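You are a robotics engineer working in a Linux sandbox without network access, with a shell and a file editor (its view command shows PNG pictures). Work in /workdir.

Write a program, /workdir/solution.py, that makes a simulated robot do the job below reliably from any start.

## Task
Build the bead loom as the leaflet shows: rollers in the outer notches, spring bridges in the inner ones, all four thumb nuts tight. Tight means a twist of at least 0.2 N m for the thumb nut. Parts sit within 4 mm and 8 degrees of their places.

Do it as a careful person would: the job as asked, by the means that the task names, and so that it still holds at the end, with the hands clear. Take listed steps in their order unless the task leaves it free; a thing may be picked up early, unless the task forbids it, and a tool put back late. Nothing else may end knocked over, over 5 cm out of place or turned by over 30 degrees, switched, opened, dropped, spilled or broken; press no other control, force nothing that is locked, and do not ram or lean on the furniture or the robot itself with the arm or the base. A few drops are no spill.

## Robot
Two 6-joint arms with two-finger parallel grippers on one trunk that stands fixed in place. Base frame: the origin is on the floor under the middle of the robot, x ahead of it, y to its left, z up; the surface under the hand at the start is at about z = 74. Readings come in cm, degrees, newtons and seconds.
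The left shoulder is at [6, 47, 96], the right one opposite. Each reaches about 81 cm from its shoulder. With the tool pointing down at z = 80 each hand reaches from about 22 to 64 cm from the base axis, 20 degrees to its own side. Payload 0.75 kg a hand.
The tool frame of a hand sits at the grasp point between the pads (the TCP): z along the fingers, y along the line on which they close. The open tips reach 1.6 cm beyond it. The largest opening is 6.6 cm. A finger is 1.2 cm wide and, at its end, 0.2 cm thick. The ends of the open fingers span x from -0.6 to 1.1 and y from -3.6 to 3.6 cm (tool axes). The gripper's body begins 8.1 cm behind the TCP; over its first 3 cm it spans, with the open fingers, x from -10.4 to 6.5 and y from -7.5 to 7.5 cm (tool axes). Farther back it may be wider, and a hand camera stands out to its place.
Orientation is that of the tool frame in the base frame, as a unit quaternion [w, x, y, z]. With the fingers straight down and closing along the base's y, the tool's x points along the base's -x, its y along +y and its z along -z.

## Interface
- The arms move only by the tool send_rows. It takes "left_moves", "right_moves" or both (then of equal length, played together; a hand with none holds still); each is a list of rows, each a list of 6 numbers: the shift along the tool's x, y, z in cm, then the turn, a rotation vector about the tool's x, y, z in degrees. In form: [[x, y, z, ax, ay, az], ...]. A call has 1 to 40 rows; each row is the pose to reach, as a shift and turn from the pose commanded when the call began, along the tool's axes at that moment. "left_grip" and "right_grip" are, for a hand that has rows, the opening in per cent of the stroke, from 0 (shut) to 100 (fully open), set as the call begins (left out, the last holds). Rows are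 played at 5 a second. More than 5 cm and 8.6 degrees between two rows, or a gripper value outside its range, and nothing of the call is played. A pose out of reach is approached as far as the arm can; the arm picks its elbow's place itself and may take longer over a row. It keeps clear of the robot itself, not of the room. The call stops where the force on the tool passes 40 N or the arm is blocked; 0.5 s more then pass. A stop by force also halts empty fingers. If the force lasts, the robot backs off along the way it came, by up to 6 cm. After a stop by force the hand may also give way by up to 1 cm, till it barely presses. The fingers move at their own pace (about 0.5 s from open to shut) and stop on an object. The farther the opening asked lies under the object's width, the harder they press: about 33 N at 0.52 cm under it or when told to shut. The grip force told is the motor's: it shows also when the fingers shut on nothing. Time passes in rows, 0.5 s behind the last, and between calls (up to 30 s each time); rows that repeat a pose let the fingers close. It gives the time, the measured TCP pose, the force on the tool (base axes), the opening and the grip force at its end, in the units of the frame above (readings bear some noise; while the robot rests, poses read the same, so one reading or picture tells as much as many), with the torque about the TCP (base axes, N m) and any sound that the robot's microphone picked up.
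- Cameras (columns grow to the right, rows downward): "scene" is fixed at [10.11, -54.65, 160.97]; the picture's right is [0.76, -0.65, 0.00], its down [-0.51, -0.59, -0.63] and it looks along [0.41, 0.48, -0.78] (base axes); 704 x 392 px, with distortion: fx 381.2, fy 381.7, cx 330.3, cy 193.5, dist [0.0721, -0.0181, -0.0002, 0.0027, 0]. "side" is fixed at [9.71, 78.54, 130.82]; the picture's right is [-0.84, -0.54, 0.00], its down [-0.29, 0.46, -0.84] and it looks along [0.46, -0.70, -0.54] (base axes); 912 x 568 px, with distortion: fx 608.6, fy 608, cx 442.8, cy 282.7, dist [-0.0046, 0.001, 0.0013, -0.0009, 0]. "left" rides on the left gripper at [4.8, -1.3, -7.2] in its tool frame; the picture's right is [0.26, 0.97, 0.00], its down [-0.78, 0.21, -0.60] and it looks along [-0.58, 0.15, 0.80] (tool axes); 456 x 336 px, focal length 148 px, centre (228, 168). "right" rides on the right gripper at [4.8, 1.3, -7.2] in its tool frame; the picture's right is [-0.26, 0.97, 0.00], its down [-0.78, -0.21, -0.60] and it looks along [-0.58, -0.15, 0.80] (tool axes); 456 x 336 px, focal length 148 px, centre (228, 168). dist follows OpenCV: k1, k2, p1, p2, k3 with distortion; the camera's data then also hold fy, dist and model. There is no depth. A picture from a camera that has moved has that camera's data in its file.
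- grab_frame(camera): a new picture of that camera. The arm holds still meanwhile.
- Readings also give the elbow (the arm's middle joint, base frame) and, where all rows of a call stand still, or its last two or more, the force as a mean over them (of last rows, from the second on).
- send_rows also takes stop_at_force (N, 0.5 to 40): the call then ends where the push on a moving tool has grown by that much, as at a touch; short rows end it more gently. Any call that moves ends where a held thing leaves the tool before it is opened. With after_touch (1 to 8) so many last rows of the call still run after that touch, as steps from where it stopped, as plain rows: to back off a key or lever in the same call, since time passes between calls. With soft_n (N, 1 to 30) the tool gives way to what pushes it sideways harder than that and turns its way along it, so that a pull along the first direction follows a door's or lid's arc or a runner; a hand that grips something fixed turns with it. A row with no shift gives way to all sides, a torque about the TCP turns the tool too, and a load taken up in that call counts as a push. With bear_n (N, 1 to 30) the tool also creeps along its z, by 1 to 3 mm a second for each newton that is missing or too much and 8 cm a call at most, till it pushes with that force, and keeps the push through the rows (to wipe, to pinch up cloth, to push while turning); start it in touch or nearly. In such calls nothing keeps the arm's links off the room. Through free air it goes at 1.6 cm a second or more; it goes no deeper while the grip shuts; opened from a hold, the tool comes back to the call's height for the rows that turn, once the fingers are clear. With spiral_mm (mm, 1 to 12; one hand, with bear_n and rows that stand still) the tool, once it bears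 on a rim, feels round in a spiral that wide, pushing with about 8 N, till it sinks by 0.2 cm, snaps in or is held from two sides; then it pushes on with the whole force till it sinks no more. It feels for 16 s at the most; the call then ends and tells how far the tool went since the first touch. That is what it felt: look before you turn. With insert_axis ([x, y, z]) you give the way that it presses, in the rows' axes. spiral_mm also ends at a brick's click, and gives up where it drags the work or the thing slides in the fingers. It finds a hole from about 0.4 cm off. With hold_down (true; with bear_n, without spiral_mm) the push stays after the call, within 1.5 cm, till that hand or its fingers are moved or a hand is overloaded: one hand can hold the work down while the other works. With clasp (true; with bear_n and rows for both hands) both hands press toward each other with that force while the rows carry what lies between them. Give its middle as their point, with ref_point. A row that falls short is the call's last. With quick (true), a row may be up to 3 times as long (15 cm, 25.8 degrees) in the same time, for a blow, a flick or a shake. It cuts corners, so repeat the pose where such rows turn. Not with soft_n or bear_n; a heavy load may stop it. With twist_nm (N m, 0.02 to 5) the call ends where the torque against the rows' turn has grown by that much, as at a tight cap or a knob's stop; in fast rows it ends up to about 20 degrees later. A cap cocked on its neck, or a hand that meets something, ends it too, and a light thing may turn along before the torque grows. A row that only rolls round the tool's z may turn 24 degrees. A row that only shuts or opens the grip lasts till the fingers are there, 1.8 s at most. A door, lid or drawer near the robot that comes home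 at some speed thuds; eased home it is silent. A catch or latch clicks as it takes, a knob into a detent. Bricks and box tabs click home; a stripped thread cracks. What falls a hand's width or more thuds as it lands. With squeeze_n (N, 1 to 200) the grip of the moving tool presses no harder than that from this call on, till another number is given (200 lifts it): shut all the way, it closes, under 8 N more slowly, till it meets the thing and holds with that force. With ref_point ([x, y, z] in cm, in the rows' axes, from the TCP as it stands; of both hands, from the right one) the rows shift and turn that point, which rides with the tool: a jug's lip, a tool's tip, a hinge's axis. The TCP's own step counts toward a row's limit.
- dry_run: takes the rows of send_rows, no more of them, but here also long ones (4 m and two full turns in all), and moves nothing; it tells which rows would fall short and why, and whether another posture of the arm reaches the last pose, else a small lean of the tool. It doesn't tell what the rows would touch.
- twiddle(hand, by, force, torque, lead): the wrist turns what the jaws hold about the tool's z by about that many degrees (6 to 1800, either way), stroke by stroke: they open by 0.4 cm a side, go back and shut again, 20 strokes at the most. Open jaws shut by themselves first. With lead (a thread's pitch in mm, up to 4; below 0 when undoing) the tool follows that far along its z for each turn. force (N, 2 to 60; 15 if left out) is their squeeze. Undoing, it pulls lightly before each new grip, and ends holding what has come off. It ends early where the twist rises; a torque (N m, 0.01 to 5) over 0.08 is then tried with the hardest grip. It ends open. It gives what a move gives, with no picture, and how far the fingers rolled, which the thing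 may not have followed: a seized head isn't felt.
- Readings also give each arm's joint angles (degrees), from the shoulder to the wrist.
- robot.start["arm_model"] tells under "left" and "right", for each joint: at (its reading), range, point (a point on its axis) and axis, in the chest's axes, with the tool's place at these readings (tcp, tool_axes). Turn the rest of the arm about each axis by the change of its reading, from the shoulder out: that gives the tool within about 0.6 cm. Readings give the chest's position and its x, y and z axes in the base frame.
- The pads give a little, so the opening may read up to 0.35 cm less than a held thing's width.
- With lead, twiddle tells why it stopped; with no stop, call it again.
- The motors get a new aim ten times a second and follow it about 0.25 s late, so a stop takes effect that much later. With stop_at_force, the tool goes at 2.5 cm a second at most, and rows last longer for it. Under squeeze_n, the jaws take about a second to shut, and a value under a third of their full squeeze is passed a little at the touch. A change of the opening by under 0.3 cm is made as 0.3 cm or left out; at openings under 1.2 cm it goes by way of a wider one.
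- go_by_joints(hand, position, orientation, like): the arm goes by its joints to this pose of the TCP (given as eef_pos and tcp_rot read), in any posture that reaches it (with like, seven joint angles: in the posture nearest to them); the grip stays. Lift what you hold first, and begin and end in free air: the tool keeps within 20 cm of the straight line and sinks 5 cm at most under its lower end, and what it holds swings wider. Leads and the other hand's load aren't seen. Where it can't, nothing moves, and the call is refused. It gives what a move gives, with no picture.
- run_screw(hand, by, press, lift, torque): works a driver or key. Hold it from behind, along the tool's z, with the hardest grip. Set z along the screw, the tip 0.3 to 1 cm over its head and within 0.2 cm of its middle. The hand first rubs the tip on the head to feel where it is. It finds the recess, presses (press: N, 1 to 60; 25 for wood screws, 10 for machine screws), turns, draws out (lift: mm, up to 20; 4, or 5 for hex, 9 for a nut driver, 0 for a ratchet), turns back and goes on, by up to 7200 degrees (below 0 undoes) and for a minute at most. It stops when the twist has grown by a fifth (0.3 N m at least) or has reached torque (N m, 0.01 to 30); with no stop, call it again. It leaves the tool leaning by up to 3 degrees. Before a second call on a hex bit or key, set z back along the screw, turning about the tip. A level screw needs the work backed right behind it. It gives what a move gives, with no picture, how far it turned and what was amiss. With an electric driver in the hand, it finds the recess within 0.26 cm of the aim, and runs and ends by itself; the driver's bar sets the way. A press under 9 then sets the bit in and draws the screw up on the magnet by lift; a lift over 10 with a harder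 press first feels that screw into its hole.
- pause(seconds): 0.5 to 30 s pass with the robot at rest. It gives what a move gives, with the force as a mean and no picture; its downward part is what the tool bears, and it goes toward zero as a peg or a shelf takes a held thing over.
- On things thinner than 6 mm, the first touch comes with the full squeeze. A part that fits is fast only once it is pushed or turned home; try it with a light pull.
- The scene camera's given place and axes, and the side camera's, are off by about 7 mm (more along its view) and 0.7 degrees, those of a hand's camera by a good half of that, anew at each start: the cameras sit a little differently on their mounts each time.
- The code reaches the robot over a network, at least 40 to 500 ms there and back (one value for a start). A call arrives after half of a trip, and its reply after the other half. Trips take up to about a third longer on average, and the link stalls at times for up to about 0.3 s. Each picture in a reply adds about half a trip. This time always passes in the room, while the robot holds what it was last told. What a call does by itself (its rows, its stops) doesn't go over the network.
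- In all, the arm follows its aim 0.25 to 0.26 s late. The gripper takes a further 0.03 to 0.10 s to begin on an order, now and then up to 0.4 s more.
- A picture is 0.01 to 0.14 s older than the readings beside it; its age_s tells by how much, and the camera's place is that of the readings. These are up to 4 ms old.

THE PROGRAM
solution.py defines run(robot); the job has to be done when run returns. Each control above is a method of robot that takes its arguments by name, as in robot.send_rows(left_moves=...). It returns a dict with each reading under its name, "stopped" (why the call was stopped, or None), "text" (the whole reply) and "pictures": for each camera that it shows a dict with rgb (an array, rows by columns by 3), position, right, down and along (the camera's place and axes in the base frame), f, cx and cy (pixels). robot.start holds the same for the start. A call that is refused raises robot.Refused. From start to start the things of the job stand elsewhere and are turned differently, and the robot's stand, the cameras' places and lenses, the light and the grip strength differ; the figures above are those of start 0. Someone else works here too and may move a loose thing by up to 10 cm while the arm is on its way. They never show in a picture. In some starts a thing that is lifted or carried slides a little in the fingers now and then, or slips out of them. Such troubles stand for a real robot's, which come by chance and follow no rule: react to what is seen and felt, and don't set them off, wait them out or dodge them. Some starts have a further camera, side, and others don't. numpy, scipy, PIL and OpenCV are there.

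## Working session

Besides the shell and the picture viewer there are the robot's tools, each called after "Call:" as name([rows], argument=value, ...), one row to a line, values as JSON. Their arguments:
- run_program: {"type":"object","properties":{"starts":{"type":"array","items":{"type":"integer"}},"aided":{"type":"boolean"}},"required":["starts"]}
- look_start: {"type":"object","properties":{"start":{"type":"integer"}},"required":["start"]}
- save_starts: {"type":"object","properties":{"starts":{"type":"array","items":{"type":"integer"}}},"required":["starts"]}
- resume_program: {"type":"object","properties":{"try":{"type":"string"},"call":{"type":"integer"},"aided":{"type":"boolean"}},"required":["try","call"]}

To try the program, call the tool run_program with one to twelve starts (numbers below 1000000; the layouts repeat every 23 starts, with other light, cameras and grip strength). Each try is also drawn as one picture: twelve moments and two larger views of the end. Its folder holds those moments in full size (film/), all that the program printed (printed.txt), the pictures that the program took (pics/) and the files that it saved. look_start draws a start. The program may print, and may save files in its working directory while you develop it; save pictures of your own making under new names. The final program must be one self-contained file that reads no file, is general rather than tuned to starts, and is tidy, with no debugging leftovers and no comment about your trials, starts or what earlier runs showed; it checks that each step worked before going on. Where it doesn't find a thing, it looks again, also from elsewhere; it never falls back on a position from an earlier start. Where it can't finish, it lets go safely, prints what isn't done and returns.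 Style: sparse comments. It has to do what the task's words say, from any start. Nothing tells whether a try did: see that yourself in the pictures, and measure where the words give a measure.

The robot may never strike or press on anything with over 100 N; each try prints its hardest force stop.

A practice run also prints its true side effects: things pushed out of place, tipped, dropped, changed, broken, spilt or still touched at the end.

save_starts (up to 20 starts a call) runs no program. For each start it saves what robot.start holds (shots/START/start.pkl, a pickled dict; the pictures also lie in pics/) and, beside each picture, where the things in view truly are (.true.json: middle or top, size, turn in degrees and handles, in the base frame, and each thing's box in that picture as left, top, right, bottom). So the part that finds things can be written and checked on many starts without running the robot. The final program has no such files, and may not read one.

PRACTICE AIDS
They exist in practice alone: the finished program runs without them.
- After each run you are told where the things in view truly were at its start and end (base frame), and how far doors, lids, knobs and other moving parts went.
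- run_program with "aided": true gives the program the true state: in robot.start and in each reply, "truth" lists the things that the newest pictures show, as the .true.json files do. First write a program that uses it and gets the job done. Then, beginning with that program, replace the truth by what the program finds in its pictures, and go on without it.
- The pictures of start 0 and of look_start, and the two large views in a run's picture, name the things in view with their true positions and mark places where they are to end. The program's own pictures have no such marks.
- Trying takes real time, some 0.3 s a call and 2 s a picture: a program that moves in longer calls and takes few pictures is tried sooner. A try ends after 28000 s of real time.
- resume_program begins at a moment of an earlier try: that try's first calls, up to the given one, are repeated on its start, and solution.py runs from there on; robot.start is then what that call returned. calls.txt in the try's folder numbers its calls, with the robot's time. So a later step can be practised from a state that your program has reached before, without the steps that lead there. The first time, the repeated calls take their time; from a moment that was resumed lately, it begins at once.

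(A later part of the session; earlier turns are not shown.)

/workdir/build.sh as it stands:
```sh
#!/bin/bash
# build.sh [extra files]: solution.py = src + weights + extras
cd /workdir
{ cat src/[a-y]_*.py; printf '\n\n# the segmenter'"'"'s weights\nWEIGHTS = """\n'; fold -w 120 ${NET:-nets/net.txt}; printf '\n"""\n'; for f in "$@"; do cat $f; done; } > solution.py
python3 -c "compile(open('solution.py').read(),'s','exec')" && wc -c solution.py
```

```bash
cd /workdir && cat exp/dev.py && cat src/h_motion.py
```

```text
# ======== development logging
import pickle, sys, time, traceback
np.set_printoptions(precision=2,suppress=True,linewidth=250)
LOG=[];DEV={'n':0,'truth':[],'tr':[],'tw':[]};OUT=open('dev.txt','w')
NAMES={'loom base':'base','loom cheek':'cheek','warp roller':'roller','spring bridge':'bridge','clamp bar':'bar','thumb nut':'nut'}
CAP=4000
class Cap(Exception): pass
def say(*a): print('[%d %.0fs]'%(DEV['n'],DEV['job'].link.state['clock']),*a,file=OUT,flush=True)
def snap(job,view):
    if job.scene is None: return None
    return [(b.kind,b.pose(view).copy(),'held' if isinstance(b.on,Chain) else 'seat' if b.on else '') for b in job.scene.bodies()]
def true_seat(job,part):
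    T=DEV['truth'];b=[t for t in T if t['name']=='loom base'];c=[t for t in T if NAMES.get(t['name'])==part.kind]
    if not b or not c: return None
    B=pose([*b[0]['centre'][:2],TABLE],rot(Z*b[0]['yaw']));B=B@pose(R=rot(Z*(180*(B[:3,0]@job.scene.base.T[:3,0]<0))));want=apply(inv(job.scene.base.T),part.centre())
    t=min(c,key=lambda t:np.linalg.norm(apply(inv(B),t['centre'])-want));return apply(inv(B),t['centre'])-want,(t['yaw']-b[0]['yaw']+45)%90-45,t['tilt']
def _wrap(cls,name):
    def deco(f):
        old=getattr(cls,name);setattr(cls,name,lambda s,*a,**k:f(old,s,*a,**k))
    return deco
@_wrap(Link,'call')
def _(old,s,control,**k):
    if s.state['clock']>CAP: raise Cap
    r=old(s,control,**k);DEV['n']+=1;DEV['last']=r
    if control=='grab_frame': DEV['truth']=r.get('truth') or []
    extra=' / '.join(l for l in r['text'].split('\n') if not l.startswith(('left','right','chest','clock')))
    if control!='grab_frame' and (r['stopped'] or control!='send_rows' or 'bear_n' in k or 'sound' in extra): say('  >',control,{a:b for a,b in k.items() if 'moves' not in a and 'axis' not in a},'|',extra)
    return r
@_wrap(Worker,'__init__')
def _(old,s,robot): DEV['job']=s;old(s,robot)
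@_wrap(Worker,'picture')
def _(old,s,arm):
    v=old(s,arm);r=DEV['last'];p=dict(r['pictures'][arm.name]);data=cv2.imencode('.png',p['rgb'])[1].tobytes();fn='pics%d.bin'%(len(LOG)//110)
    with open(fn,'ab') as f: p['rgb']=(fn,f.tell(),len(data));f.write(data)
    v.entry=dict(n=DEV['n'],cam=arm.name,pic=p,truth=pickle.dumps(r.get('truth')),state={k:x for k,x in s.link.state.items() if k not in('pictures','truth','text')});LOG.append(v.entry);return v
def keep(job,v): v.entry.update(tool=v.tool.copy(),mount=v.arm.mount,slack=v.arm.slack.copy(),bodies=snap(job,v))
@_wrap(Worker,'survey')
def _(old,s,*a):
    old(s,*a)
    for v in s.scene.views:
        if 'tool' not in v.entry: keep(s,v);v.entry['survey']=1
    say('survey',len(s.scene.parts),'base',s.base_state(),'stretch %.1f'%s.base_stretch(s.base_state()),'front',s.scene.front,[t['centre'][:2]+[t['yaw']] for t in DEV['truth'] if 'base' in t['name']],*[a.slack[:6].round(1) for a in s.arms])
@_wrap(Worker,'look')
def _(old,s,arm,*a,**k):
    v=old(s,arm,*a,**k);keep(s,v);DEV['view']=v;return v
@_wrap(Scene,'update')
def _(old,s,v):
    T=s.base.T;ok=old(s,v);f,l=v.support(s.base,s.bodies())
    if not ok or gap(T,s.base.T)[0]>.5 or f<.5*l-10: say('   base',ok,np.round(gap(T,s.base.T),2),'support',round(f),round(l))
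    if not ok: keep(DEV['job'],v)
    return ok
@_wrap(Worker,'inspect')
def _(old,s,arm,part,*a):
    T=part.T;DEV.pop('view',0)
    try: return old(s,arm,part,*a)
    finally:
        if 'view' in DEV: keep(s,DEV['view']);say('inspect',part.kind,part.centre(),'up',part.T[2,:3],'moved',np.round(gap(T,part.T),2),'fix',arm.fix)
_refit=refit_held
def refit_held(part,view,trust):
    T=part.T;_refit(part,view,trust);f=view.support(part,[]);a,b=view.fill(part,[])
    if part.T is not T or f[0]<.5*f[1]: say('  held',offset(T,part.T,part.shape.middle),'support',np.round(f,0),'fill %.2f'%(a/(b+1e-6)),'open',view.opening)
@_wrap(Worker,'take')
def _(old,s,arm,part,g):
    say('take',arm.name,part.kind,'tilt %.0f'%tilt(part.T@g.T),'cost',g.cost,'w',g.width,'q',arm.joints(part.T@g.T).round());old(s,arm,part,g)
@_wrap(Worker,'set_down')
def _(old,s,arm,T): say('set_down',T[:3,3],T[2,:3],'tilt %.0f'%tilt(T@inv(arm.held.T)));old(s,arm,T)
@_wrap(Job,'misfit')
def _(old,s,part,local):
    e=old(s,part,local);arm=part.on
    if isinstance(arm,Chain) and DEV.get('mf')!=DEV['n']: DEV['mf']=DEV['n'];say('    misfit',e,'F',arm.read('wrist_force'))
    return e
@_wrap(Job,'check_seat')
def _(old,s,seat,v,*a):
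    part=seat.part;t=true_seat(s,part);old(s,seat,v,*a)
    if a and part in s.scene.parts: say('ADOPTED',seat.kind,seat.T[:2,3],t)
    if not a and (len(v)==2 or not seat.part): say('SEATED' if seat.part else 'UNSEATED',seat.kind,seat.T[:2,3],'truth',t)
@_wrap(Job,'seen_pose')
def _(old,s,part,views):
    T,sh=old(s,part,views);o=offset(part.T,T,part.shape.middle)
    if len(views)==2 or .05<sh<.5 or o[2]>.25 and sh>.1: say('   seen',part.kind,o,'%.2f'%sh,np.round(views[0].support(part,s.scene.bodies())) if views else '')
    return T,sh
@_wrap(Job,'free_hands')
def _(old,s):
    e=sys.exc_info()[1]
    if e: say('TROUBLE',e if isinstance(e,Trouble) else traceback.format_exc());DEV['tr'].append(str(e)[:40])
    old(s)
@_wrap(Arm,'twist')
def _(old,s): t=old(s);DEV['tw'].append(round(float(t),2));return t
@_wrap(Job,'tighten')
def _(old,s,seat):
    DEV['tw']=[];b=s.base_state()
    try: old(s,seat)
    finally: say('NUT',seat.T[:2,3],seat.tight,DEV['tw'],'base moved',s.base_state()-b,'truth',true_seat(s,seat.part))
@_wrap(Worker,'hand_over')
def _(old,s,arm,place):
    o=s.other(arm);say('HANDOVER',place.T[:3,3],'q',arm.joints(place.T@inv(arm.held.T)).round(),o.joints(place.T@place.grasp.T).round(),'gap %.1f'%hand_gap(inv(arm.held.T),arm.grasp.opening,place.grasp.T,place.grasp.opening));old(s,arm,place)
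@_wrap(Worker,'close_on')
def _(old,s,arm,part,g):
    try: old(s,arm,part,g)
    finally:
        if abs(arm.read('opening')-g.width+.1)>.12: say('  closed at',arm.read('opening'),'for',g.width)
@_wrap(Worker,'shove')
def _(old,s,arm,part):
    def mv(a,*t,**k): Worker.move(s,a,*t,**k);say('    push err',a.error(t[-1]),'F',a.read('wrist_force'))
    T=part.T;s.move=mv
    try: r=old(s,arm,part)
    finally: del s.move
    say('SHOVE',r,part.kind,offset(T,part.T,part.shape.middle));return r
CHECK={}
def checkpoint(J):
    S=J.scene;B=S.bodies()
    CHECK[DEV['n']]=dict(bodies=[(b.kind,b.T,b.on is S.base) for b in B],seats=[(B.index(s.part) if s.part in B else None,s.tight) for s in J.seats],front=S.front,corner=S.corner,leaflet=S.leaflet.T,
        field=zlib.compress(np.clip(S.field*4,-120,120).round().astype(np.int8).tobytes()),shape=S.field.shape,arms=[{k:getattr(a,k) for k in('slack','mount','sag','fix','command','lead','lost')} for a in J.arms])
    CHECK[DEV['n']]=pickle.dumps((CHECK[DEV['n']],{k:v for k,v in J.link.state.items() if k in('arm_model','chest position')}));say('checkpoint')
for _n in('fit_part','tighten','move_base'):
    if hasattr(Job,_n):
        @_wrap(Job,_n)
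        def _(old,s,*a):
            if not any(x.held for x in s.arms): checkpoint(s)
            return old(s,*a)
def restore(J):
    c,_=pickle.loads(base64.b85decode(RESUME[1]));DEV['n']=RESUME[0];S=J.scene=Scene.__new__(Scene);B=[Body(k,T) for k,T,_ in c['bodies']];S.base,S.mats,S.parts,S.views=B[0],B[1:3],B[3:],[]
    for b,(_,_,on) in zip(B,c['bodies']): b.on=S.base if on else None
    for s,(i,t) in zip(J.seats,c['seats']): s.part,s.tight=i and B[i],t
    S.leaflet=Body('leaflet',c['leaflet']);S.front,S.corner,S.field=c['front'],c['corner'],np.frombuffer(zlib.decompress(c['field']),np.int8).reshape(c['shape'])/4
    for a,d in zip(J.arms,c['arms']): vars(a).update(d)
@_wrap(Job,'__init__')
def _(old,s,robot):
    if 'RESUME' in globals():
        for k,v in pickle.loads(base64.b85decode(RESUME[1]))[1].items(): robot.start.setdefault(k,v)
    old(s,robot)
    if 'RESUME' in globals():
        restore(s);s.review=lambda:vars(s).pop('review')
_run=run
def run(robot):
    try: _run(robot)
    except Cap: print('CAP')
    except Exception: traceback.print_exc(file=OUT);print(traceback.format_exc()[-300:])


# ---------------------------------------------------------------- moving the arms

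class Arm(Chain):
    """Moves the tool to true poses, leading each joint's command through its friction."""

    FRICTION = np.array([0.14, 0.76, 0.3, 0.1, 0.1, 0.1])

    def __init__(self, link, name):
        super().__init__(link.state, name)
        self.link, self.sag, self.fix = link, np.zeros(6), np.zeros(6)
        self.held = self.grasp = self.origin = None
        self.lose_track()

    def read(self, what):
        return self.link.state[f'{self.name}_{what}']

    def reading(self):
        return reading_of(self.link.state, self.name)

    def tool(self):
        T = self.true(self.reading())
        return screw(T, self.fix, T[:3, 3])

    def wanted(self, T):
        return self.aim(screw(T, -self.fix, T[:3, 3]))

    def home(self):
        return pose([32, 40 * self.side, 98], downward(0))

    def within_reach(self, T):
        toward = unit((self.shoulder - T[:3, 3]) * [1, 1, 0])
        for _ in range(80):
            if self.joints(self.wanted(T))[2] >= self.LIMITS[0, 2] - 4:
                break
            T = shifted(T, 0.25 * toward)
        return T

    def error(self, T, point=TIP):
        return apply(self.tool(), point) - apply(T, point)

    def settle(self, T, across, point=TIP, tries=3, upward=0.25):
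        """Goes to a pose, and again till this point of the tool is that near its place."""
        for _ in range(tries):
            self.go(T, pace=1.0, hold=0)
            error = self.error(T, point)
            if np.hypot(*error[:2]) < across and abs(error[2]) < upward:
                break

    def ease(self):
        """Takes the lead out of the command, so that the joints don't creep on."""
        self.lead = np.zeros(6)
        self.link.play({self: [self.reading()] * 2}, hold=0, free=False)

    def rise(self, height, pace=1.5, **options):
        return self.go(self.within_reach(shifted(self.tool(), height * Z)), pace=pace, hold=0, **options)

    def grip(self, opening):
        self.stay(1, **self.jaws(opening))

    def jaws(self, opening):
        return {} if opening is None else {self.name + '_grip': float(np.clip(100 * opening / OPEN, 0, 100))}

    def stay(self, rows, **options):
        reply = self.link.call('send_rows', **{self.name + '_moves': [[0.0] * 6] * rows}, **options)
        if reply['stopped'] or 'bear_n' in options:
            self.lose_track()
        return reply

    def twist(self):
        """The torque against a clockwise roll."""
        return -self.reading()[:3, 2] @ self.read('wrist_torque')

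    def roll(self, by, step, sink=0.0, hold=0, **options):
        """Turns the tool about its own axis in rows of this many degrees, sinking along it."""
        n = int(abs(by) / step) + 1
        rows = [[0, 0, float(sink * t), 0, 0, float(by * t)] for t in np.minimum(np.arange(1, n + hold + 1) / n, 1)]
        reply = self.link.call('send_rows', **{self.name + '_moves': rows}, **options)
        self.command = self.joints(self.forward(self.command) @ pose(sink * Z, rot(Z * by)))
        if reply['stopped']:
            self.lose_track()
        return reply

    def line(self, A, B, pace):
        """Poses from A to B, easing in and out, with the wrist rolling the way that it can."""
        first, last = self.joints(A)[5], self.joints(B)[5]
        span = max(np.linalg.norm(B[:3, 3] - A[:3, 3]) / pace, angle(A[:3, 2], B[:3, 2]) / 6, abs(last - first) / 6)
        n = int(span + 1) + 2 * (span > 2)
        speed = np.minimum(np.minimum(np.arange(n), np.arange(n)[::-1]) + 1, 3)
        poses = [A]
        for t in np.cumsum(speed) / speed.sum():
            T = (1 - t) * A + t * B
            T = pose(T[:3, 3], frame(poses[-1][:3, 1], T[:3, 2]))
            roll = (1 - t) * first + t * last - self.joints(T)[5]
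            poses.append(T @ pose(R=rot(Z * roll)))
        return poses[1:]

    def go(self, *targets, pace=3.5, grip=None, **options):
        """Goes through these true poses in straight lines."""
        path = [self.reading()]
        for T in targets:
            path += self.line(path[-1], self.wanted(T), pace)
        return self.link.play({self: path}, **self.jaws(grip), **options)

    def commands(self, path):
        """The joint commands that take the arm along these readings."""
        q, out = self.joints(np.array(path)), [self.command]
        for before, want in zip(q, q[1:]):
            self.lead = np.clip(self.lead + (want - before) * self.FRICTION / 0.1, -self.FRICTION, self.FRICTION)
            step = want + self.lead + self.sag - out[-1]
            shift, turn = gap(self.forward(out[-1]), self.forward(out[-1] + step))
            n = int(max(shift / 4.6, turn / 8.0)) + 1
            out += list(out[-1] + np.outer(np.arange(1, n + 1) / n, step))
        return out

    def arrive(self, origin, command, free):
        """Learns from where the arm has come to rest how its joints stick and, in free air, how they sag."""
        now, before = self.joints(self.reading()), self.joints(origin)
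        rest, way = command - self.sag - now, now - before
        moved = (np.abs(self.lead) == self.FRICTION) & ((np.abs(way) > 1) | (way * np.sign(self.lead) > 0.12))
        self.command, self.lead = command, np.where(moved, self.lead, np.clip(rest, -self.FRICTION, self.FRICTION))
        if free:
            self.sag = self.sag + (rest - self.lead) * (1.0 if self.lost or np.abs(way).max() > 12 else 0.45)
            self.lost = False

    def lose_track(self):
        """After a call in which the robot chose the command itself."""
        self.command, self.lead, self.lost = self.joints(self.reading()) + self.sag, np.zeros(6), True


class Link:
    """The robot, with its latest readings."""

    def __init__(self, robot):
        self.robot, self.state = robot, dict(robot.start)

    def call(self, control, **arguments):
        try:
            reply = getattr(self.robot, control)(**arguments)
        except self.robot.Refused as refusal:
            raise Trouble(f'the robot refused a call: {refusal}') from refusal
        self.state.update(reply)
        return reply

    def play(self, paths, hold=1, free=True, **options):
        """Takes each arm along its path of readings; free says that the tools end touching nothing."""
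        courses = {arm: arm.commands(path) for arm, path in paths.items()}
        length = max(map(len, courses.values())) + hold
        for i in range(0, length - 1, 40):
            for arm, course in courses.items():
                origin, *poses = map(arm.forward, (course + course[-1:] * length)[:length][i:i + 41])
                steps = [inv(origin) @ T for T in poses]
                options[arm.name + '_moves'] = [np.r_[T[:3, 3], rotvec(T)].tolist() for T in steps]
            reply = self.call('send_rows', **options)
            if reply['stopped']:
                for arm in paths:
                    arm.lose_track()
                return reply
        for arm, path in paths.items():
            arm.arrive(path[0], courses[arm][-1], free)
        return reply
```

```bash
cd /workdir && cp -r src src_ctx10 && ./build.sh exp/dev.py && python3 -m pyflakes solution.py 2>&1 | head; free -m; df -h . | tail -1
```

```text
303297 solution.py
python3.13: No module named pyflakes
               total        used        free      shared  buff/cache   available
Mem:            3984         386        3425          13         412        3598
Swap:              0           0           0
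/dev/vda        252G   12G   70G  15% /
```

Call:
run_program(starts=[116,117,119,120,130,131,132,133,134,136,123,126], aided=true)

```text
start 116: the program ran to its end; ended at 2942 s after 1454 calls; force stops 0; side effects: none; picture: runs/022_start116/film.png
truly, at the start (base frame, cm): loom base middle [48.4, 4.8, 78.4], turned -161.0 degrees; warp roller middle [42.4, 60.1, 75.1], turned -115.0 degrees; spring bridge middle [44.5, 40.0, 76.3], turned -90.0 degrees; loom cheek middle [57.0, 32.3, 77.5], turned -90.0 degrees; clamp bar middle [52.8, 34.4, 75.3], turned -68.0 degrees; loom cheek middle [56.9, 44.7, 77.5], turned -45.0 degrees; clamp bar middle [44.7, 32.9, 75.3], turned -117.0 degrees; warp roller middle [47.4, -33.4, 75.1], turned 101.0 degrees; spring bridge middle [44.5, -23.0, 76.3], turned -90.0 degrees; loom cheek middle [57.0, -15.3, 77.5], turned -90.0 degrees; clamp bar middle [51.7, -17.1, 75.3], turned 73.0 degrees; loom cheek middle [57.0, -25.7, 77.5], turned -90.0 degrees; clamp bar middle [45.6, -10.5, 75.3], turned -7.0 degrees; thumb nut middle [28.7, 25.7, 74.7], turned 138.0 degrees; thumb nut middle [38.0, 32.7, 75.5], turned -124.0 degrees; thumb nut middle [35.6, -22.6, 74.8], turned 95.0 degrees
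truly, at the end (base frame, cm): loom base middle [31.8, 7.9, 78.4], turned -103.0 degrees; warp roller middle [34.5, 19.4, 80.0], turned 77.0 degrees; spring bridge middle [33.8, 15.8, 81.1], turned -103.0 degrees; loom cheek middle [38.9, 16.6, 78.2], turned -103.0 degrees; clamp bar middle [38.9, 16.5, 81.0], turned -104.0 degrees; loom cheek middle [29.4, 18.8, 78.2], turned -103.0 degrees; clamp bar middle [29.4, 18.8, 81.0], turned 78.0 degrees; warp roller middle [29.3, -3.6, 80.0], turned 77.0 degrees; spring bridge middle [30.0, 0.1, 81.1], turned -103.0 degrees; loom cheek middle [34.2, -2.9, 78.2], turned -103.0 degrees; clamp bar middle [34.2, -2.8, 81.0], turned 77.0 degrees; loom cheek middle [24.9, -0.7, 78.2], turned -103.0 degrees; clamp bar middle [24.9, -0.7, 81.0], turned 76.0 degrees; thumb nut middle [29.5, 18.8, 82.3], turned 117.0 degrees; thumb nut middle [38.8, 16.6, 82.3], turned 153.0 degrees; thumb nut middle [34.2, -2.9, 82.3], turned 152.0 degrees
Again: the roller has slipped out
Again: the bridge does not go into its seat
The loom is built and all four nuts are tight.
seated ccccrrbbbbbbnnnn cpu 282 ['245904']

start 117: the program ran to its end; ended at 1873 s after 1031 calls; force stops 0; side effects: none; picture: runs/022_start117/film.png
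truly, at the start (base frame, cm): loom base middle [51.1, -0.2, 78.4], turned -32.0 degrees; warp roller middle [49.5, 35.0, 75.9], turned -90.0 degrees; spring bridge middle [44.5, 22.5, 76.3], turned 149.0 degrees; loom cheek middle [62.0, 22.3, 77.5], turned -90.0 degrees; clamp bar middle [56.3, 22.3, 75.3], turned -90.0 degrees; loom cheek middle [74.0, 35.1, 76.7], turned -158.0 degrees; clamp bar middle [50.8, 22.3, 75.3], turned -90.0 degrees; warp roller middle [35.0, -49.0, 75.1], turned 39.0 degrees; spring bridge middle [49.1, -33.3, 76.3], turned -92.0 degrees; loom cheek middle [62.7, -17.8, 76.7], turned -158.0 degrees; clamp bar middle [40.9, -20.9, 74.9], turned 81.0 degrees; loom cheek middle [64.2, -37.0, 77.5], turned -90.0 degrees; clamp bar middle [55.3, -38.3, 75.3], turned -173.0 degrees; thumb nut middle [34.2, 20.2, 74.7], turned -7.0 degrees; thumb nut middle [61.2, 38.5, 75.1], turned -93.0 degrees; thumb nut middle [58.4, -25.6, 75.5], turned 13.0 degrees
truly, at the end (base frame, cm): loom base middle [38.2, 1.4, 78.4], turned -92.0 degrees; warp roller middle [38.7, 13.2, 80.0], turned -92.0 degrees; spring bridge middle [38.5, 9.5, 81.1], turned -92.0 degrees; loom cheek middle [33.8, 11.5, 78.2], turned -92.0 degrees; clamp bar middle [33.8, 11.5, 81.0], turned -93.0 degrees; loom cheek middle [43.4, 11.2, 78.2], turned 88.0 degrees; clamp bar middle [43.3, 11.2, 81.0], turned -92.0 degrees; warp roller middle [37.8, -10.5, 80.0], turned 88.0 degrees; spring bridge middle [38.0, -6.8, 81.1], turned -92.0 degrees; loom cheek middle [42.7, -8.8, 78.2], turned -92.0 degrees; clamp bar middle [42.6, -8.8, 81.0], turned 87.0 degrees; loom cheek middle [33.1, -8.4, 78.2], turned -92.0 degrees; clamp bar middle [33.1, -8.4, 81.0], turned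 -93.0 degrees; thumb nut middle [33.8, 11.5, 82.3], turned -32.0 degrees; thumb nut middle [43.4, 11.2, 82.3], turned -145.0 degrees; thumb nut middle [33.1, -8.5, 82.3], turned 30.0 degrees
Again: the fingers did not close on the roller
The loom is built and all four nuts are tight.
seated ccccrrbbbbbbnnnn cpu 214 ['240140']

start 119: the program ran to its end; ended at 1750 s after 943 calls; force stops 0; side effects: none; picture: runs/022_start119/film.png
truly, at the start (base frame, cm): loom base middle [44.6, -0.2, 78.4], turned -21.0 degrees; warp roller middle [44.5, 35.0, 75.9], turned -90.0 degrees; spring bridge middle [44.5, 30.0, 76.3], turned -90.0 degrees; loom cheek middle [57.0, 22.3, 77.5], turned -90.0 degrees; clamp bar middle [51.3, 22.3, 75.3], turned -90.0 degrees; loom cheek middle [57.3, 29.4, 77.5], turned -17.0 degrees; clamp bar middle [35.3, 30.9, 74.5], turned -90.0 degrees; warp roller middle [44.5, -38.0, 75.9], turned -90.0 degrees; spring bridge middle [35.2, -31.7, 76.1], turned -91.0 degrees; loom cheek middle [69.4, -35.9, 76.7], turned 1.0 degrees; clamp bar middle [35.8, -20.4, 74.9], turned -89.0 degrees; loom cheek middle [57.0, -35.7, 77.5], turned -90.0 degrees; clamp bar middle [45.8, -19.8, 75.2], turned 43.0 degrees; thumb nut middle [30.8, 15.0, 74.7], turned 171.0 degrees; thumb nut middle [40.0, 24.9, 75.5], turned 90.0 degrees; thumb nut middle [39.6, -26.4, 75.5], turned 173.0 degrees
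truly, at the end (base frame, cm): loom base middle [37.8, 0.2, 78.4], turned -93.0 degrees; warp roller middle [38.6, 12.0, 80.0], turned -93.0 degrees; spring bridge middle [38.3, 8.3, 81.1], turned -94.0 degrees; loom cheek middle [33.6, 10.4, 78.2], turned -93.0 degrees; clamp bar middle [33.6, 10.4, 81.0], turned -93.0 degrees; loom cheek middle [43.2, 9.8, 78.2], turned -93.0 degrees; clamp bar middle [43.2, 9.8, 81.0], turned -94.0 degrees; warp roller middle [37.3, -11.7, 80.0], turned -93.0 degrees; spring bridge middle [37.4, -7.9, 81.1], turned -93.0 degrees; loom cheek middle [42.0, -10.1, 78.2], turned 86.0 degrees; clamp bar middle [42.0, -10.0, 81.0], turned -93.0 degrees; loom cheek middle [32.4, -9.5, 78.2], turned -94.0 degrees; clamp bar middle [32.4, -9.6, 81.0], turned 86.0 degrees; thumb nut middle [33.6, 10.4, 82.3], turned 159.0 degrees; thumb nut middle [43.2, 9.9, 82.3], turned 35.0 degrees; thumb nut middle [42.0, -10.1, 82.3], turned -167.0 degrees
The loom is built and all four nuts are tight.
seated ccccrrbbbbbbnnnn cpu 181 ['230280']

start 120: the program ran to its end; ended at 1817 s after 1060 calls; force stops 0; side effects: none; picture: runs/022_start120/film.png
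truly, at the start (base frame, cm): loom base middle [43.5, -2.1, 78.4], turned 164.0 degrees; warp roller middle [45.0, 36.1, 75.9], turned -89.0 degrees; spring bridge middle [45.1, 31.1, 76.3], turned -89.0 degrees; loom cheek middle [57.8, 23.7, 77.5], turned -89.0 degrees; clamp bar middle [52.1, 23.6, 75.3], turned -89.0 degrees; loom cheek middle [70.1, 35.6, 76.7], turned -57.0 degrees; clamp bar middle [43.5, 23.1, 75.3], turned -108.0 degrees; warp roller middle [44.5, -38.0, 75.9], turned -90.0 degrees; spring bridge middle [44.5, -33.0, 76.3], turned -90.0 degrees; loom cheek middle [58.5, -31.5, 77.5], turned 171.0 degrees; clamp bar middle [55.5, -36.6, 75.3], turned 164.0 degrees; loom cheek middle [66.9, -38.3, 76.7], turned 137.0 degrees; clamp bar middle [49.0, -22.4, 75.3], turned 12.0 degrees; thumb nut middle [59.1, 15.7, 74.7], turned 58.0 degrees; thumb nut middle [35.7, 25.4, 74.7], turned -115.0 degrees; thumb nut middle [36.7, -19.1, 74.9], turned -159.0 degrees
truly, at the end (base frame, cm): loom base middle [36.1, 0.0, 78.4], turned 86.0 degrees; warp roller middle [37.0, 11.8, 80.0], turned -94.0 degrees; spring bridge middle [36.9, 8.1, 81.1], turned -94.0 degrees; loom cheek middle [32.1, 10.3, 78.2], turned -95.0 degrees; clamp bar middle [41.7, 9.6, 81.0], turned -92.0 degrees; loom cheek middle [41.7, 9.6, 78.2], turned -94.0 degrees; clamp bar middle [32.1, 10.3, 81.0], turned -94.0 degrees; warp roller middle [35.3, -11.7, 80.0], turned -94.0 degrees; spring bridge middle [35.6, -8.0, 81.1], turned -94.0 degrees; loom cheek middle [30.6, -9.5, 78.2], turned -95.0 degrees; clamp bar middle [30.6, -9.5, 81.0], turned -91.0 degrees; loom cheek middle [40.2, -10.3, 78.2], turned 86.0 degrees; clamp bar middle [40.2, -10.3, 81.0], turned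 86.0 degrees; thumb nut middle [41.7, 9.6, 82.3], turned -1.0 degrees; thumb nut middle [32.1, 10.4, 82.3], turned -174.0 degrees; thumb nut middle [40.1, -10.3, 82.3], turned -103.0 degrees
Again: the cheek has slipped out
Again: no loose nut is in sight
The loom is built and all four nuts are tight.
seated ccccrrbbbbbbnnnn cpu 211 ['237728']

start 130: the program ran to its end; ended at 2236 s after 1110 calls; force stops 0; side effects: none; picture: runs/022_start130/film.png
truly, at the start (base frame, cm): loom base middle [44.4, -4.1, 78.4], turned -175.0 degrees; warp roller middle [47.0, 43.6, 75.1], turned 94.0 degrees; spring bridge middle [44.5, 30.0, 76.3], turned -90.0 degrees; loom cheek middle [57.9, 24.2, 77.5], turned -144.0 degrees; clamp bar middle [49.4, 24.3, 75.3], turned -96.0 degrees; loom cheek middle [57.2, 36.0, 77.5], turned -62.0 degrees; clamp bar middle [45.8, 22.3, 75.3], turned -90.0 degrees; warp roller middle [44.5, -38.0, 75.9], turned -90.0 degrees; spring bridge middle [44.5, -33.0, 76.3], turned -90.0 degrees; loom cheek middle [57.0, -22.6, 77.5], turned -145.0 degrees; clamp bar middle [51.3, -25.3, 75.3], turned -90.0 degrees; loom cheek middle [66.5, -35.8, 76.7], turned 142.0 degrees; clamp bar middle [45.8, -25.3, 75.3], turned -90.0 degrees; thumb nut middle [51.3, 16.1, 74.9], turned -107.0 degrees; thumb nut middle [35.7, 25.1, 75.0], turned -40.0 degrees; thumb nut middle [40.3, -20.5, 75.5], turned 6.0 degrees
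truly, at the end (base frame, cm): loom base middle [38.3, 0.7, 78.4], turned -96.0 degrees; warp roller middle [39.7, 12.4, 80.0], turned 84.0 degrees; spring bridge middle [39.1, 8.8, 81.1], turned -96.0 degrees; loom cheek middle [44.2, 10.2, 78.2], turned 84.0 degrees; clamp bar middle [34.6, 11.2, 81.0], turned -95.0 degrees; loom cheek middle [34.6, 11.2, 78.2], turned -96.0 degrees; clamp bar middle [44.1, 10.2, 81.0], turned 83.0 degrees; warp roller middle [37.2, -11.0, 80.0], turned -96.0 degrees; spring bridge middle [37.4, -7.3, 81.1], turned -96.0 degrees; loom cheek middle [32.5, -8.7, 78.2], turned -96.0 degrees; clamp bar middle [42.0, -9.7, 81.0], turned -96.0 degrees; loom cheek middle [42.1, -9.7, 78.2], turned 84.0 degrees; clamp bar middle [32.5, -8.7, 81.0], turned -96.0 degrees; thumb nut middle [44.1, 10.2, 82.3], turned -93.0 degrees; thumb nut middle [34.6, 11.2, 82.3], turned -98.0 degrees; thumb nut middle [42.0, -9.7, 82.3], turned 42.0 degrees
Again: the bridge does not go into its seat
Again: no loose nut is in sight
The loom is built and all four nuts are tight.
seated ccccrrbbbbbbnnnn cpu 222 ['238380']

start 131: the program ran to its end; ended at 1518 s after 935 calls; force stops 0; side effects: none; picture: runs/022_start131/film.png
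truly, at the start (base frame, cm): loom base middle [42.9, -1.6, 78.4], turned -24.0 degrees; warp roller middle [45.5, 34.1, 75.9], turned -87.0 degrees; spring bridge middle [45.8, 29.1, 76.3], turned -87.0 degrees; loom cheek middle [58.7, 22.1, 77.5], turned -87.0 degrees; clamp bar middle [53.0, 21.8, 75.3], turned -87.0 degrees; loom cheek middle [58.2, 36.0, 77.5], turned 152.0 degrees; clamp bar middle [46.2, 21.8, 75.3], turned 95.0 degrees; warp roller middle [45.6, -38.8, 75.9], turned -89.0 degrees; spring bridge middle [45.5, -33.8, 76.3], turned -89.0 degrees; loom cheek middle [57.9, -25.9, 77.5], turned -89.0 degrees; clamp bar middle [52.2, -26.0, 75.3], turned -89.0 degrees; loom cheek middle [71.0, -37.7, 76.7], turned 66.0 degrees; clamp bar middle [46.7, -26.1, 75.3], turned -89.0 degrees; thumb nut middle [31.2, 19.1, 74.7], turned -58.0 degrees; thumb nut middle [41.6, 23.7, 75.5], turned 93.0 degrees; thumb nut middle [40.8, -23.6, 75.5], turned 91.0 degrees
truly, at the end (base frame, cm): loom base middle [38.4, 0.7, 78.4], turned -96.0 degrees; warp roller middle [39.8, 12.4, 80.0], turned -96.0 degrees; spring bridge middle [39.3, 8.7, 81.1], turned -96.0 degrees; loom cheek middle [44.2, 10.1, 78.2], turned -96.0 degrees; clamp bar middle [44.3, 10.1, 81.0], turned -96.0 degrees; loom cheek middle [34.7, 11.1, 78.2], turned 84.0 degrees; clamp bar middle [34.7, 11.1, 81.0], turned 85.0 degrees; warp roller middle [37.2, -11.1, 80.0], turned -97.0 degrees; spring bridge middle [37.5, -7.4, 81.1], turned -96.0 degrees; loom cheek middle [32.6, -8.7, 78.2], turned -96.0 degrees; clamp bar middle [32.6, -8.7, 81.0], turned -98.0 degrees; loom cheek middle [42.1, -9.8, 78.2], turned 84.0 degrees; clamp bar middle [42.1, -9.8, 81.0], turned -96.0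 degrees; thumb nut middle [34.7, 11.2, 82.3], turned -84.0 degrees; thumb nut middle [44.2, 10.1, 82.3], turned 34.0 degrees; thumb nut middle [42.1, -9.7, 82.3], turned 125.0 degrees
The loom is built and all four nuts are tight.
seated ccccrrbbbbbbnnnn cpu 162 ['230232']

start 132: the program ran to its end; ended at 2090 s after 1175 calls; force stops 0; side effects: none; picture: runs/022_start132/film.png
truly, at the start (base frame, cm): loom base middle [51.4, -4.6, 78.4], turned 33.0 degrees; warp roller middle [49.5, 35.0, 75.9], turned -90.0 degrees; spring bridge middle [49.5, 30.0, 76.3], turned -90.0 degrees; loom cheek middle [62.0, 22.3, 77.5], turned -90.0 degrees; clamp bar middle [56.6, 25.7, 75.3], turned -15.0 degrees; loom cheek middle [70.4, 34.9, 76.7], turned 86.0 degrees; clamp bar middle [50.8, 22.3, 75.3], turned -90.0 degrees; warp roller middle [40.7, -39.9, 75.7], turned -99.0 degrees; spring bridge middle [49.5, -33.0, 76.3], turned -90.0 degrees; loom cheek middle [62.0, -25.3, 77.5], turned -90.0 degrees; clamp bar middle [53.4, -22.9, 75.3], turned -176.0 degrees; loom cheek middle [64.7, -38.5, 77.5], turned 72.0 degrees; clamp bar middle [60.1, -31.5, 75.3], turned -3.0 degrees; thumb nut middle [59.3, 13.2, 74.7], turned -141.0 degrees; thumb nut middle [43.0, 24.3, 75.5], turned 150.0 degrees; thumb nut middle [43.4, -22.4, 75.5], turned -166.0 degrees
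truly, at the end (base frame, cm): loom base middle [37.6, 0.3, 78.4], turned 84.0 degrees; warp roller middle [38.8, 12.0, 80.0], turned -96.0 degrees; spring bridge middle [38.5, 8.3, 81.1], turned -96.0 degrees; loom cheek middle [33.9, 10.6, 78.2], turned 84.0 degrees; clamp bar middle [33.8, 10.6, 81.0], turned -92.0 degrees; loom cheek middle [43.4, 9.7, 78.2], turned 84.0 degrees; clamp bar middle [43.4, 9.8, 81.0], turned -93.0 degrees; warp roller middle [36.6, -11.5, 80.0], turned -96.0 degrees; spring bridge middle [36.7, -7.8, 81.1], turned -96.0 degrees; loom cheek middle [41.4, -10.2, 78.2], turned 85.0 degrees; clamp bar middle [41.4, -10.2, 81.0], turned -95.0 degrees; loom cheek middle [31.9, -9.2, 78.2], turned 84.0 degrees; clamp bar middle [31.8, -9.2, 81.0], turned 84.0 degrees; thumb nut middle [43.4, 9.7, 82.3], turned 163.0 degrees; thumb nut middle [33.8, 10.7, 82.3], turned 154.0 degrees; thumb nut middle [31.8, -9.2, 82.3], turned -150.0 degrees
Again: the cheek has slipped out
Again: the roller has slipped out
Again: no loose nut is in sight
The loom is built and all four nuts are tight.
seated ccccrrbbbbbbnnnn cpu 265 ['241604']

start 133: the program ran to its end; ended at 1970 s after 1193 calls; force stops 0; side effects: none; picture: runs/022_start133/film.png
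truly, at the start (base frame, cm): loom base middle [48.3, 4.4, 78.4], turned -31.0 degrees; warp roller middle [49.2, 41.6, 75.9], turned -85.0 degrees; spring bridge middle [49.6, 36.7, 76.3], turned -85.0 degrees; loom cheek middle [64.1, 29.7, 77.5], turned -167.0 degrees; clamp bar middle [57.0, 29.6, 75.3], turned -85.0 degrees; loom cheek middle [61.8, 40.4, 77.5], turned -85.0 degrees; clamp bar middle [51.6, 29.1, 75.3], turned -85.0 degrees; warp roller middle [51.2, -34.1, 75.7], turned 171.0 degrees; spring bridge middle [43.1, -33.7, 76.1], turned 178.0 degrees; loom cheek middle [62.0, -27.5, 77.5], turned 51.0 degrees; clamp bar middle [39.6, -23.0, 74.8], turned -86.0 degrees; loom cheek middle [72.5, -32.0, 76.7], turned -154.0 degrees; clamp bar middle [50.2, -19.6, 75.3], turned 40.0 degrees; thumb nut middle [53.9, 20.8, 74.7], turned 73.0 degrees; thumb nut middle [45.6, 31.2, 75.5], turned 95.0 degrees; thumb nut middle [60.6, -16.6, 75.5], turned -176.0 degrees
truly, at the end (base frame, cm): loom base middle [35.6, 4.6, 78.4], turned -105.0 degrees; warp roller middle [38.8, 16.0, 80.0], turned -105.0 degrees; spring bridge middle [37.7, 12.4, 81.1], turned -105.0 degrees; loom cheek middle [42.8, 13.0, 78.2], turned 75.0 degrees; clamp bar middle [42.8, 13.0, 81.0], turned -105.0 degrees; loom cheek middle [33.6, 15.5, 78.2], turned -105.0 degrees; clamp bar middle [33.6, 15.5, 81.0], turned -106.0 degrees; warp roller middle [32.6, -6.9, 80.0], turned 75.0 degrees; spring bridge middle [33.6, -3.2, 81.1], turned 75.0 degrees; loom cheek middle [28.4, -3.8, 78.2], turned 75.0 degrees; clamp bar middle [37.7, -6.2, 81.0], turned -105.0 degrees; loom cheek middle [37.7, -6.3, 78.2], turned -105.0 degrees; clamp bar middle [28.4, -3.8, 81.0],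 turned 75.0 degrees; thumb nut middle [33.6, 15.5, 82.3], turned 33.0 degrees; thumb nut middle [42.8, 13.0, 82.3], turned 34.0 degrees; thumb nut middle [28.4, -3.8, 82.3], turned -153.0 degrees
Again: the bridge does not go into its seat
Again: the bridge does not go into its seat
The loom is built and all four nuts are tight.
seated ccccrrbbbbbbnnnn cpu 234 ['236100']

start 134: the program ran to its end; ended at 1614 s after 942 calls; force stops 0; side effects: none; picture: runs/022_start134/film.png
truly, at the start (base frame, cm): loom base middle [50.4, -0.3, 78.4], turned -128.0 degrees; warp roller middle [49.5, 35.0, 75.9], turned -90.0 degrees; spring bridge middle [49.5, 30.0, 76.3], turned -90.0 degrees; loom cheek middle [62.0, 22.3, 77.5], turned -90.0 degrees; clamp bar middle [56.3, 24.3, 75.3], turned 32.0 degrees; loom cheek middle [72.1, 35.7, 76.7], turned 89.0 degrees; clamp bar middle [50.8, 22.3, 75.3], turned -90.0 degrees; warp roller middle [49.5, -38.0, 75.9], turned -90.0 degrees; spring bridge middle [42.5, -32.7, 76.3], turned 87.0 degrees; loom cheek middle [62.6, -21.7, 77.5], turned -116.0 degrees; clamp bar middle [58.0, -25.3, 75.3], turned 93.0 degrees; loom cheek middle [69.9, -38.5, 76.7], turned 110.0 degrees; clamp bar middle [50.8, -25.3, 75.3], turned -90.0 degrees; thumb nut middle [45.0, 19.7, 75.5], turned 90.0 degrees; thumb nut middle [45.0, 24.9, 75.5], turned 90.0 degrees; thumb nut middle [51.8, -19.0, 74.8], turned 177.0 degrees
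truly, at the end (base frame, cm): loom base middle [38.7, 0.8, 78.4], turned -96.0 degrees; warp roller middle [40.2, 12.5, 80.0], turned -96.0 degrees; spring bridge middle [39.6, 8.8, 81.1], turned -96.0 degrees; loom cheek middle [35.1, 11.2, 78.2], turned 84.0 degrees; clamp bar middle [35.0, 11.2, 81.0], turned -95.0 degrees; loom cheek middle [44.6, 10.2, 78.2], turned 84.0 degrees; clamp bar middle [44.6, 10.2, 81.0], turned -98.0 degrees; warp roller middle [37.5, -11.0, 80.0], turned -96.0 degrees; spring bridge middle [37.8, -7.3, 81.1], turned 84.0 degrees; loom cheek middle [32.9, -8.6, 78.2], turned -96.0 degrees; clamp bar middle [42.4, -9.7, 81.0], turned 84.0 degrees; loom cheek middle [42.4, -9.7, 78.2], turned 83.0 degrees; clamp bar middle [32.9, -8.6, 81.0], turned -96.0 degrees; thumb nut middle [44.6, 10.2, 82.3], turned 27.0 degrees; thumb nut middle [35.0, 11.2, 82.3], turned 59.0 degrees; thumb nut middle [42.4, -9.7, 82.3], turned 144.0 degrees
The loom is built and all four nuts are tight.
seated ccccrrbbbbbbnnnn cpu 163 ['231084']

start 136: the program ran to its end; ended at 1729 s after 1000 calls; force stops 5, the hardest at 59 N; side effects: club tee was pushed out of place; picture: runs/022_start136/film.png
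truly, at the start (base frame, cm): loom base middle [43.8, -5.9, 78.4], turned 62.0 degrees; warp roller middle [34.0, 28.8, 75.9], turned 87.0 degrees; spring bridge middle [40.6, 25.2, 76.3], turned -88.0 degrees; loom cheek middle [53.3, 17.9, 77.5], turned -88.0 degrees; clamp bar middle [47.6, 17.7, 75.3], turned -88.0 degrees; loom cheek middle [52.9, 32.2, 77.5], turned -54.0 degrees; clamp bar middle [40.4, 20.4, 75.3], turned -11.0 degrees; warp roller middle [39.5, -43.0, 75.9], turned -90.0 degrees; spring bridge middle [39.5, -38.0, 76.3], turned -90.0 degrees; loom cheek middle [52.0, -30.3, 77.5], turned -90.0 degrees; clamp bar middle [46.3, -30.3, 75.3], turned -90.0 degrees; loom cheek middle [61.6, -43.0, 76.7], turned -133.0 degrees; clamp bar middle [40.8, -30.3, 75.3], turned -90.0 degrees; thumb nut middle [32.4, 15.5, 75.2], turned 150.0 degrees; thumb nut middle [43.6, 30.1, 75.5], turned 122.0 degrees; thumb nut middle [34.6, -25.7, 75.5], turned -141.0 degrees
truly, at the end (base frame, cm): loom base middle [34.4, -4.6, 78.4], turned 83.0 degrees; warp roller middle [35.9, 7.2, 80.0], turned 84.0 degrees; spring bridge middle [35.3, 3.6, 81.1], turned -97.0 degrees; loom cheek middle [40.4, 4.9, 78.2], turned -97.0 degrees; clamp bar middle [40.3, 4.9, 81.0], turned -97.0 degrees; loom cheek middle [30.9, 5.9, 78.2], turned -97.0 degrees; clamp bar middle [30.9, 5.9, 81.0], turned -96.0 degrees; warp roller middle [33.0, -16.3, 80.0], turned -97.0 degrees; spring bridge middle [33.5, -12.7, 81.1], turned -97.0 degrees; loom cheek middle [38.0, -15.1, 78.2], turned -97.0 degrees; clamp bar middle [38.0, -15.1, 81.0], turned -96.0 degrees; loom cheek middle [28.5, -13.9, 78.2], turned -97.0 degrees; clamp bar middle [28.5, -13.9, 81.0], turned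 -97.0 degrees; thumb nut middle [32.4, 15.5, 75.2], turned 151.0 degrees; thumb nut middle [30.8, 5.9, 82.9], turned 58.0 degrees; thumb nut middle [38.0, -15.0, 82.3], turned 171.0 degrees
); the commanded pose is now the measured one
Again: the fingers do not get down
Again: the robot refused a call: row 5 steps farther than a row can; nothing moved
Again: the robot refused a call: row 5 steps farther than a row can; nothing moved
Again: the robot refused a call: row 4 steps farther than a row can; nothing moved
Again: the robot refused a call: row 4 steps farther than a row can; nothing moved
Again: the robot refused a call: row 4 steps farther than a row can; nothing moved
Again: the robot refused a call: row 5 steps farther than a row can; nothing moved
Again: the robot refused a call: row 5 steps farther than a row can; nothing moved
Again: the robot refused a call: row 5 steps farther than a row can; nothing moved
Again: the robot refused a call: row 5 steps farther than a row can; nothing moved
Again: the robot refused a call: row 5 steps farther than a row can; nothing moved
Again: the robot refused a call: row 5 steps farther than a row can; nothing moved
Again: the robot refused a call: row 5 steps farther than a row can; nothing moved
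Again: the robot refused a call: row 5 steps farther than a row can; nothing moved
Again: the robot refused a call: row 5 steps farther than a row can; nothing moved
Again: the robot refused a call: row 5 steps farther than a row can; nothing moved
Again: the robot refused a call: row 5 steps farther than a row can; nothing moved
Again: the robot refused a call: row 5 steps farther than a row can; nothing moved
Again: the robot refused a call: row 5 steps farther than a row can; nothing moved
Again: the robot refused a call: row 5 steps farther than a row can; nothing moved
Again: the robot refused a call: row 5 steps farther than a row can; nothing moved
Again: the robot refused a call: row 5 steps farther than a row can; nothing moved
Again: the robot refused a call: row 5 steps farther than a row can; nothing moved
Again: the robot refused a call: row 5 steps farther than a row can; nothing moved
Again: the robot refused a call: row 5 steps farther than a row can; nothing moved
Again: the robot refused a call: row 5 steps farther than a row can; nothing moved
Again: the robot refused a call: row 5 steps farther than a row can; nothing moved
Again: the robot refused a call: row 5 steps farther than a row can; nothing moved
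Again: the robot refused a call: row 5 steps farther than a row can; nothing moved
Not done: 1 nut(s) not in place, 2 nut(s) not tight
seated ccccrrbbbbbbnn-n cpu 208 ['240188']

start 123: the program ran to its end; ended at 1122 s after 488 calls; force stops 0; side effects: none; picture: runs/022_start123/film.png
truly, at the start (base frame, cm): loom base middle [47.9, 7.5, 78.4], turned 8.0 degrees; warp roller middle [44.5, 41.0, 75.9], turned -83.0 degrees; spring bridge middle [45.1, 36.1, 76.3], turned -83.0 degrees; loom cheek middle [65.7, 39.8, 76.7], turned -90.0 degrees; clamp bar middle [55.1, 37.0, 75.3], turned -42.0 degrees; loom cheek middle [71.8, 39.0, 76.7], turned -111.0 degrees; clamp bar middle [47.4, 28.6, 75.3], turned -83.0 degrees; warp roller middle [50.4, -32.5, 75.9], turned -94.0 degrees; spring bridge middle [50.8, -27.5, 76.3], turned -94.0 degrees; loom cheek middle [63.7, -20.6, 77.5], turned -94.0 degrees; clamp bar middle [58.0, -20.2, 75.3], turned -94.0 degrees; loom cheek middle [70.4, -33.1, 74.9], turned -105.0 degrees; clamp bar middle [52.6, -19.9, 75.3], turned -94.0 degrees; thumb nut middle [45.8, 19.6, 74.7], turned 93.0 degrees; thumb nut middle [40.8, 29.8, 75.5], turned -101.0 degrees; thumb nut middle [48.6, -16.3, 75.5], turned 26.0 degrees
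truly, at the end (base frame, cm): loom base middle [36.4, 1.1, 78.4], turned 86.0 degrees; warp roller middle [44.5, 41.0, 75.9], turned -83.0 degrees; spring bridge middle [45.1, 36.1, 76.3], turned -83.0 degrees; loom cheek middle [42.0, 10.7, 78.2], turned 86.0 degrees; clamp bar middle [55.1, 37.0, 75.3], turned -42.0 degrees; loom cheek middle [32.4, 11.4, 78.2], turned 86.0 degrees; clamp bar middle [47.4, 28.6, 75.3], turned -83.0 degrees; warp roller middle [50.5, -32.5, 75.9], turned -94.0 degrees; spring bridge middle [50.8, -27.5, 76.3], turned -94.0 degrees; loom cheek middle [30.9, -8.6, 78.2], turned 86.0 degrees; clamp bar middle [58.1, -20.2, 75.3], turned -94.0 degrees; loom cheek middle [78.7, -38.0, 74.9], turned 158.0 degrees; clamp bar middle [52.6, -19.9, 75.3], turned -94.0 degrees; thumb nut middle [45.8, 19.6, 74.7], turned 93.0 degrees; thumb nut middle [40.8, 29.8, 75.5], turned -101.0 degrees; thumb nut middle [48.6, -16.3, 75.5], turned 26.0 degrees
Again: there is no way to take a cheek
Again: there is no way to take a cheek
Again: there is no way to take a cheek
Again: there is no way to take a cheek
Again: there is no way to take a cheek
Again: there is no way to take a cheek
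Again: there is no way to take a cheek
Not done: 1 cheek(s) not in place, 2 roller(s) not in place, 2 bridge(s) not in place, 4 bar(s) not in place, 4 nut(s) not in place, 4 nut(s) not tight
seated -ccc------------ cpu 358 ['236340']

start 126: the program ran to its end; ended at 2640 s after 1461 calls; force stops 0; side effects: loom nut3 on the floor; loom nut0 is still touched; loom roller1 is still touched; loom cheek2 is still touched; picture: runs/022_start126/film.png
truly, at the start (base frame, cm): loom base middle [53.2, 10.1, 78.4], turned 85.0 degrees; warp roller middle [29.0, 50.8, 75.1], turned -15.0 degrees; spring bridge middle [44.5, 40.0, 76.3], turned -90.0 degrees; loom cheek middle [57.0, 32.3, 77.5], turned -90.0 degrees; clamp bar middle [55.1, 40.9, 75.3], turned -60.0 degrees; loom cheek middle [74.2, 44.1, 76.7], turned -137.0 degrees; clamp bar middle [45.8, 32.3, 75.3], turned -90.0 degrees; warp roller middle [43.5, -27.5, 75.9], turned -87.0 degrees; spring bridge middle [43.3, -22.5, 76.3], turned -87.0 degrees; loom cheek middle [57.2, -16.4, 77.5], turned -173.0 degrees; clamp bar middle [53.3, -23.2, 75.3], turned -85.0 degrees; loom cheek middle [69.5, -27.6, 76.7], turned -105.0 degrees; clamp bar middle [54.2, -10.7, 75.3], turned 117.0 degrees; thumb nut middle [28.8, 22.3, 74.7], turned 161.0 degrees; thumb nut middle [42.8, 45.0, 75.6], turned -45.0 degrees; thumb nut middle [36.0, -32.0, 74.8], turned -147.0 degrees
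truly, at the end (base frame, cm): loom base middle [23.6, -7.3, 78.2], turned 89.0 degrees; warp roller middle [23.6, 4.5, 79.8], turned -92.0 degrees; spring bridge middle [23.4, 0.8, 80.9], turned -91.0 degrees; loom cheek middle [19.0, 2.8, 77.7], turned -91.0 degrees; clamp bar middle [28.3, 2.5, 81.1], turned 88.0 degrees; loom cheek middle [28.6, 2.6, 78.3], turned 89.0 degrees; clamp bar middle [18.8, 2.8, 80.5], turned -91.0 degrees; warp roller middle [23.4, -19.2, 79.8], turned -91.0 degrees; spring bridge middle [23.2, -15.4, 80.9], turned -91.0 degrees; loom cheek middle [18.5, -17.2, 77.7], turned -91.0 degrees; clamp bar middle [28.0, -17.4, 81.1], turned -92.0 degrees; loom cheek middle [28.2, -17.4, 78.3], turned -91.0 degrees; clamp bar middle [18.4, -17.2, 80.5], turned -90.0 degrees; thumb nut middle [18.7, 2.8, 82.3], turned -170.0 degrees; thumb nut middle [49.4, 5.7, 75.6], turned -137.0 degrees; thumb nut middle [27.9, -17.4, 82.3], turned -139.0 degrees
Again: the roller has slipped out
Again: the nut has slipped out
Again: the nut has slipped out
Again: the nut has slipped out
Again: the fingers did not close on the nut
Again: the nut has slipped out
Again: the nut has slipped out
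Again: the base is not where it was
Not done: 2 bar(s) not in place, 3 nut(s) not in place, 3 nut(s) not tight
clutter(P))
                                    ~~~~~~~~~~~~^^^
  File "solution.py", line 901, in clutter
    low = ndimage.map_coordinates(self.field, (P - self.corner).T, order=1, mode='nearest')
                                  ^^^^^^^^^^
AttributeError: 'Scene' object has no attribute 'field'

seated ccccrrbbb--bn--- cpu 446 ['247064']
```

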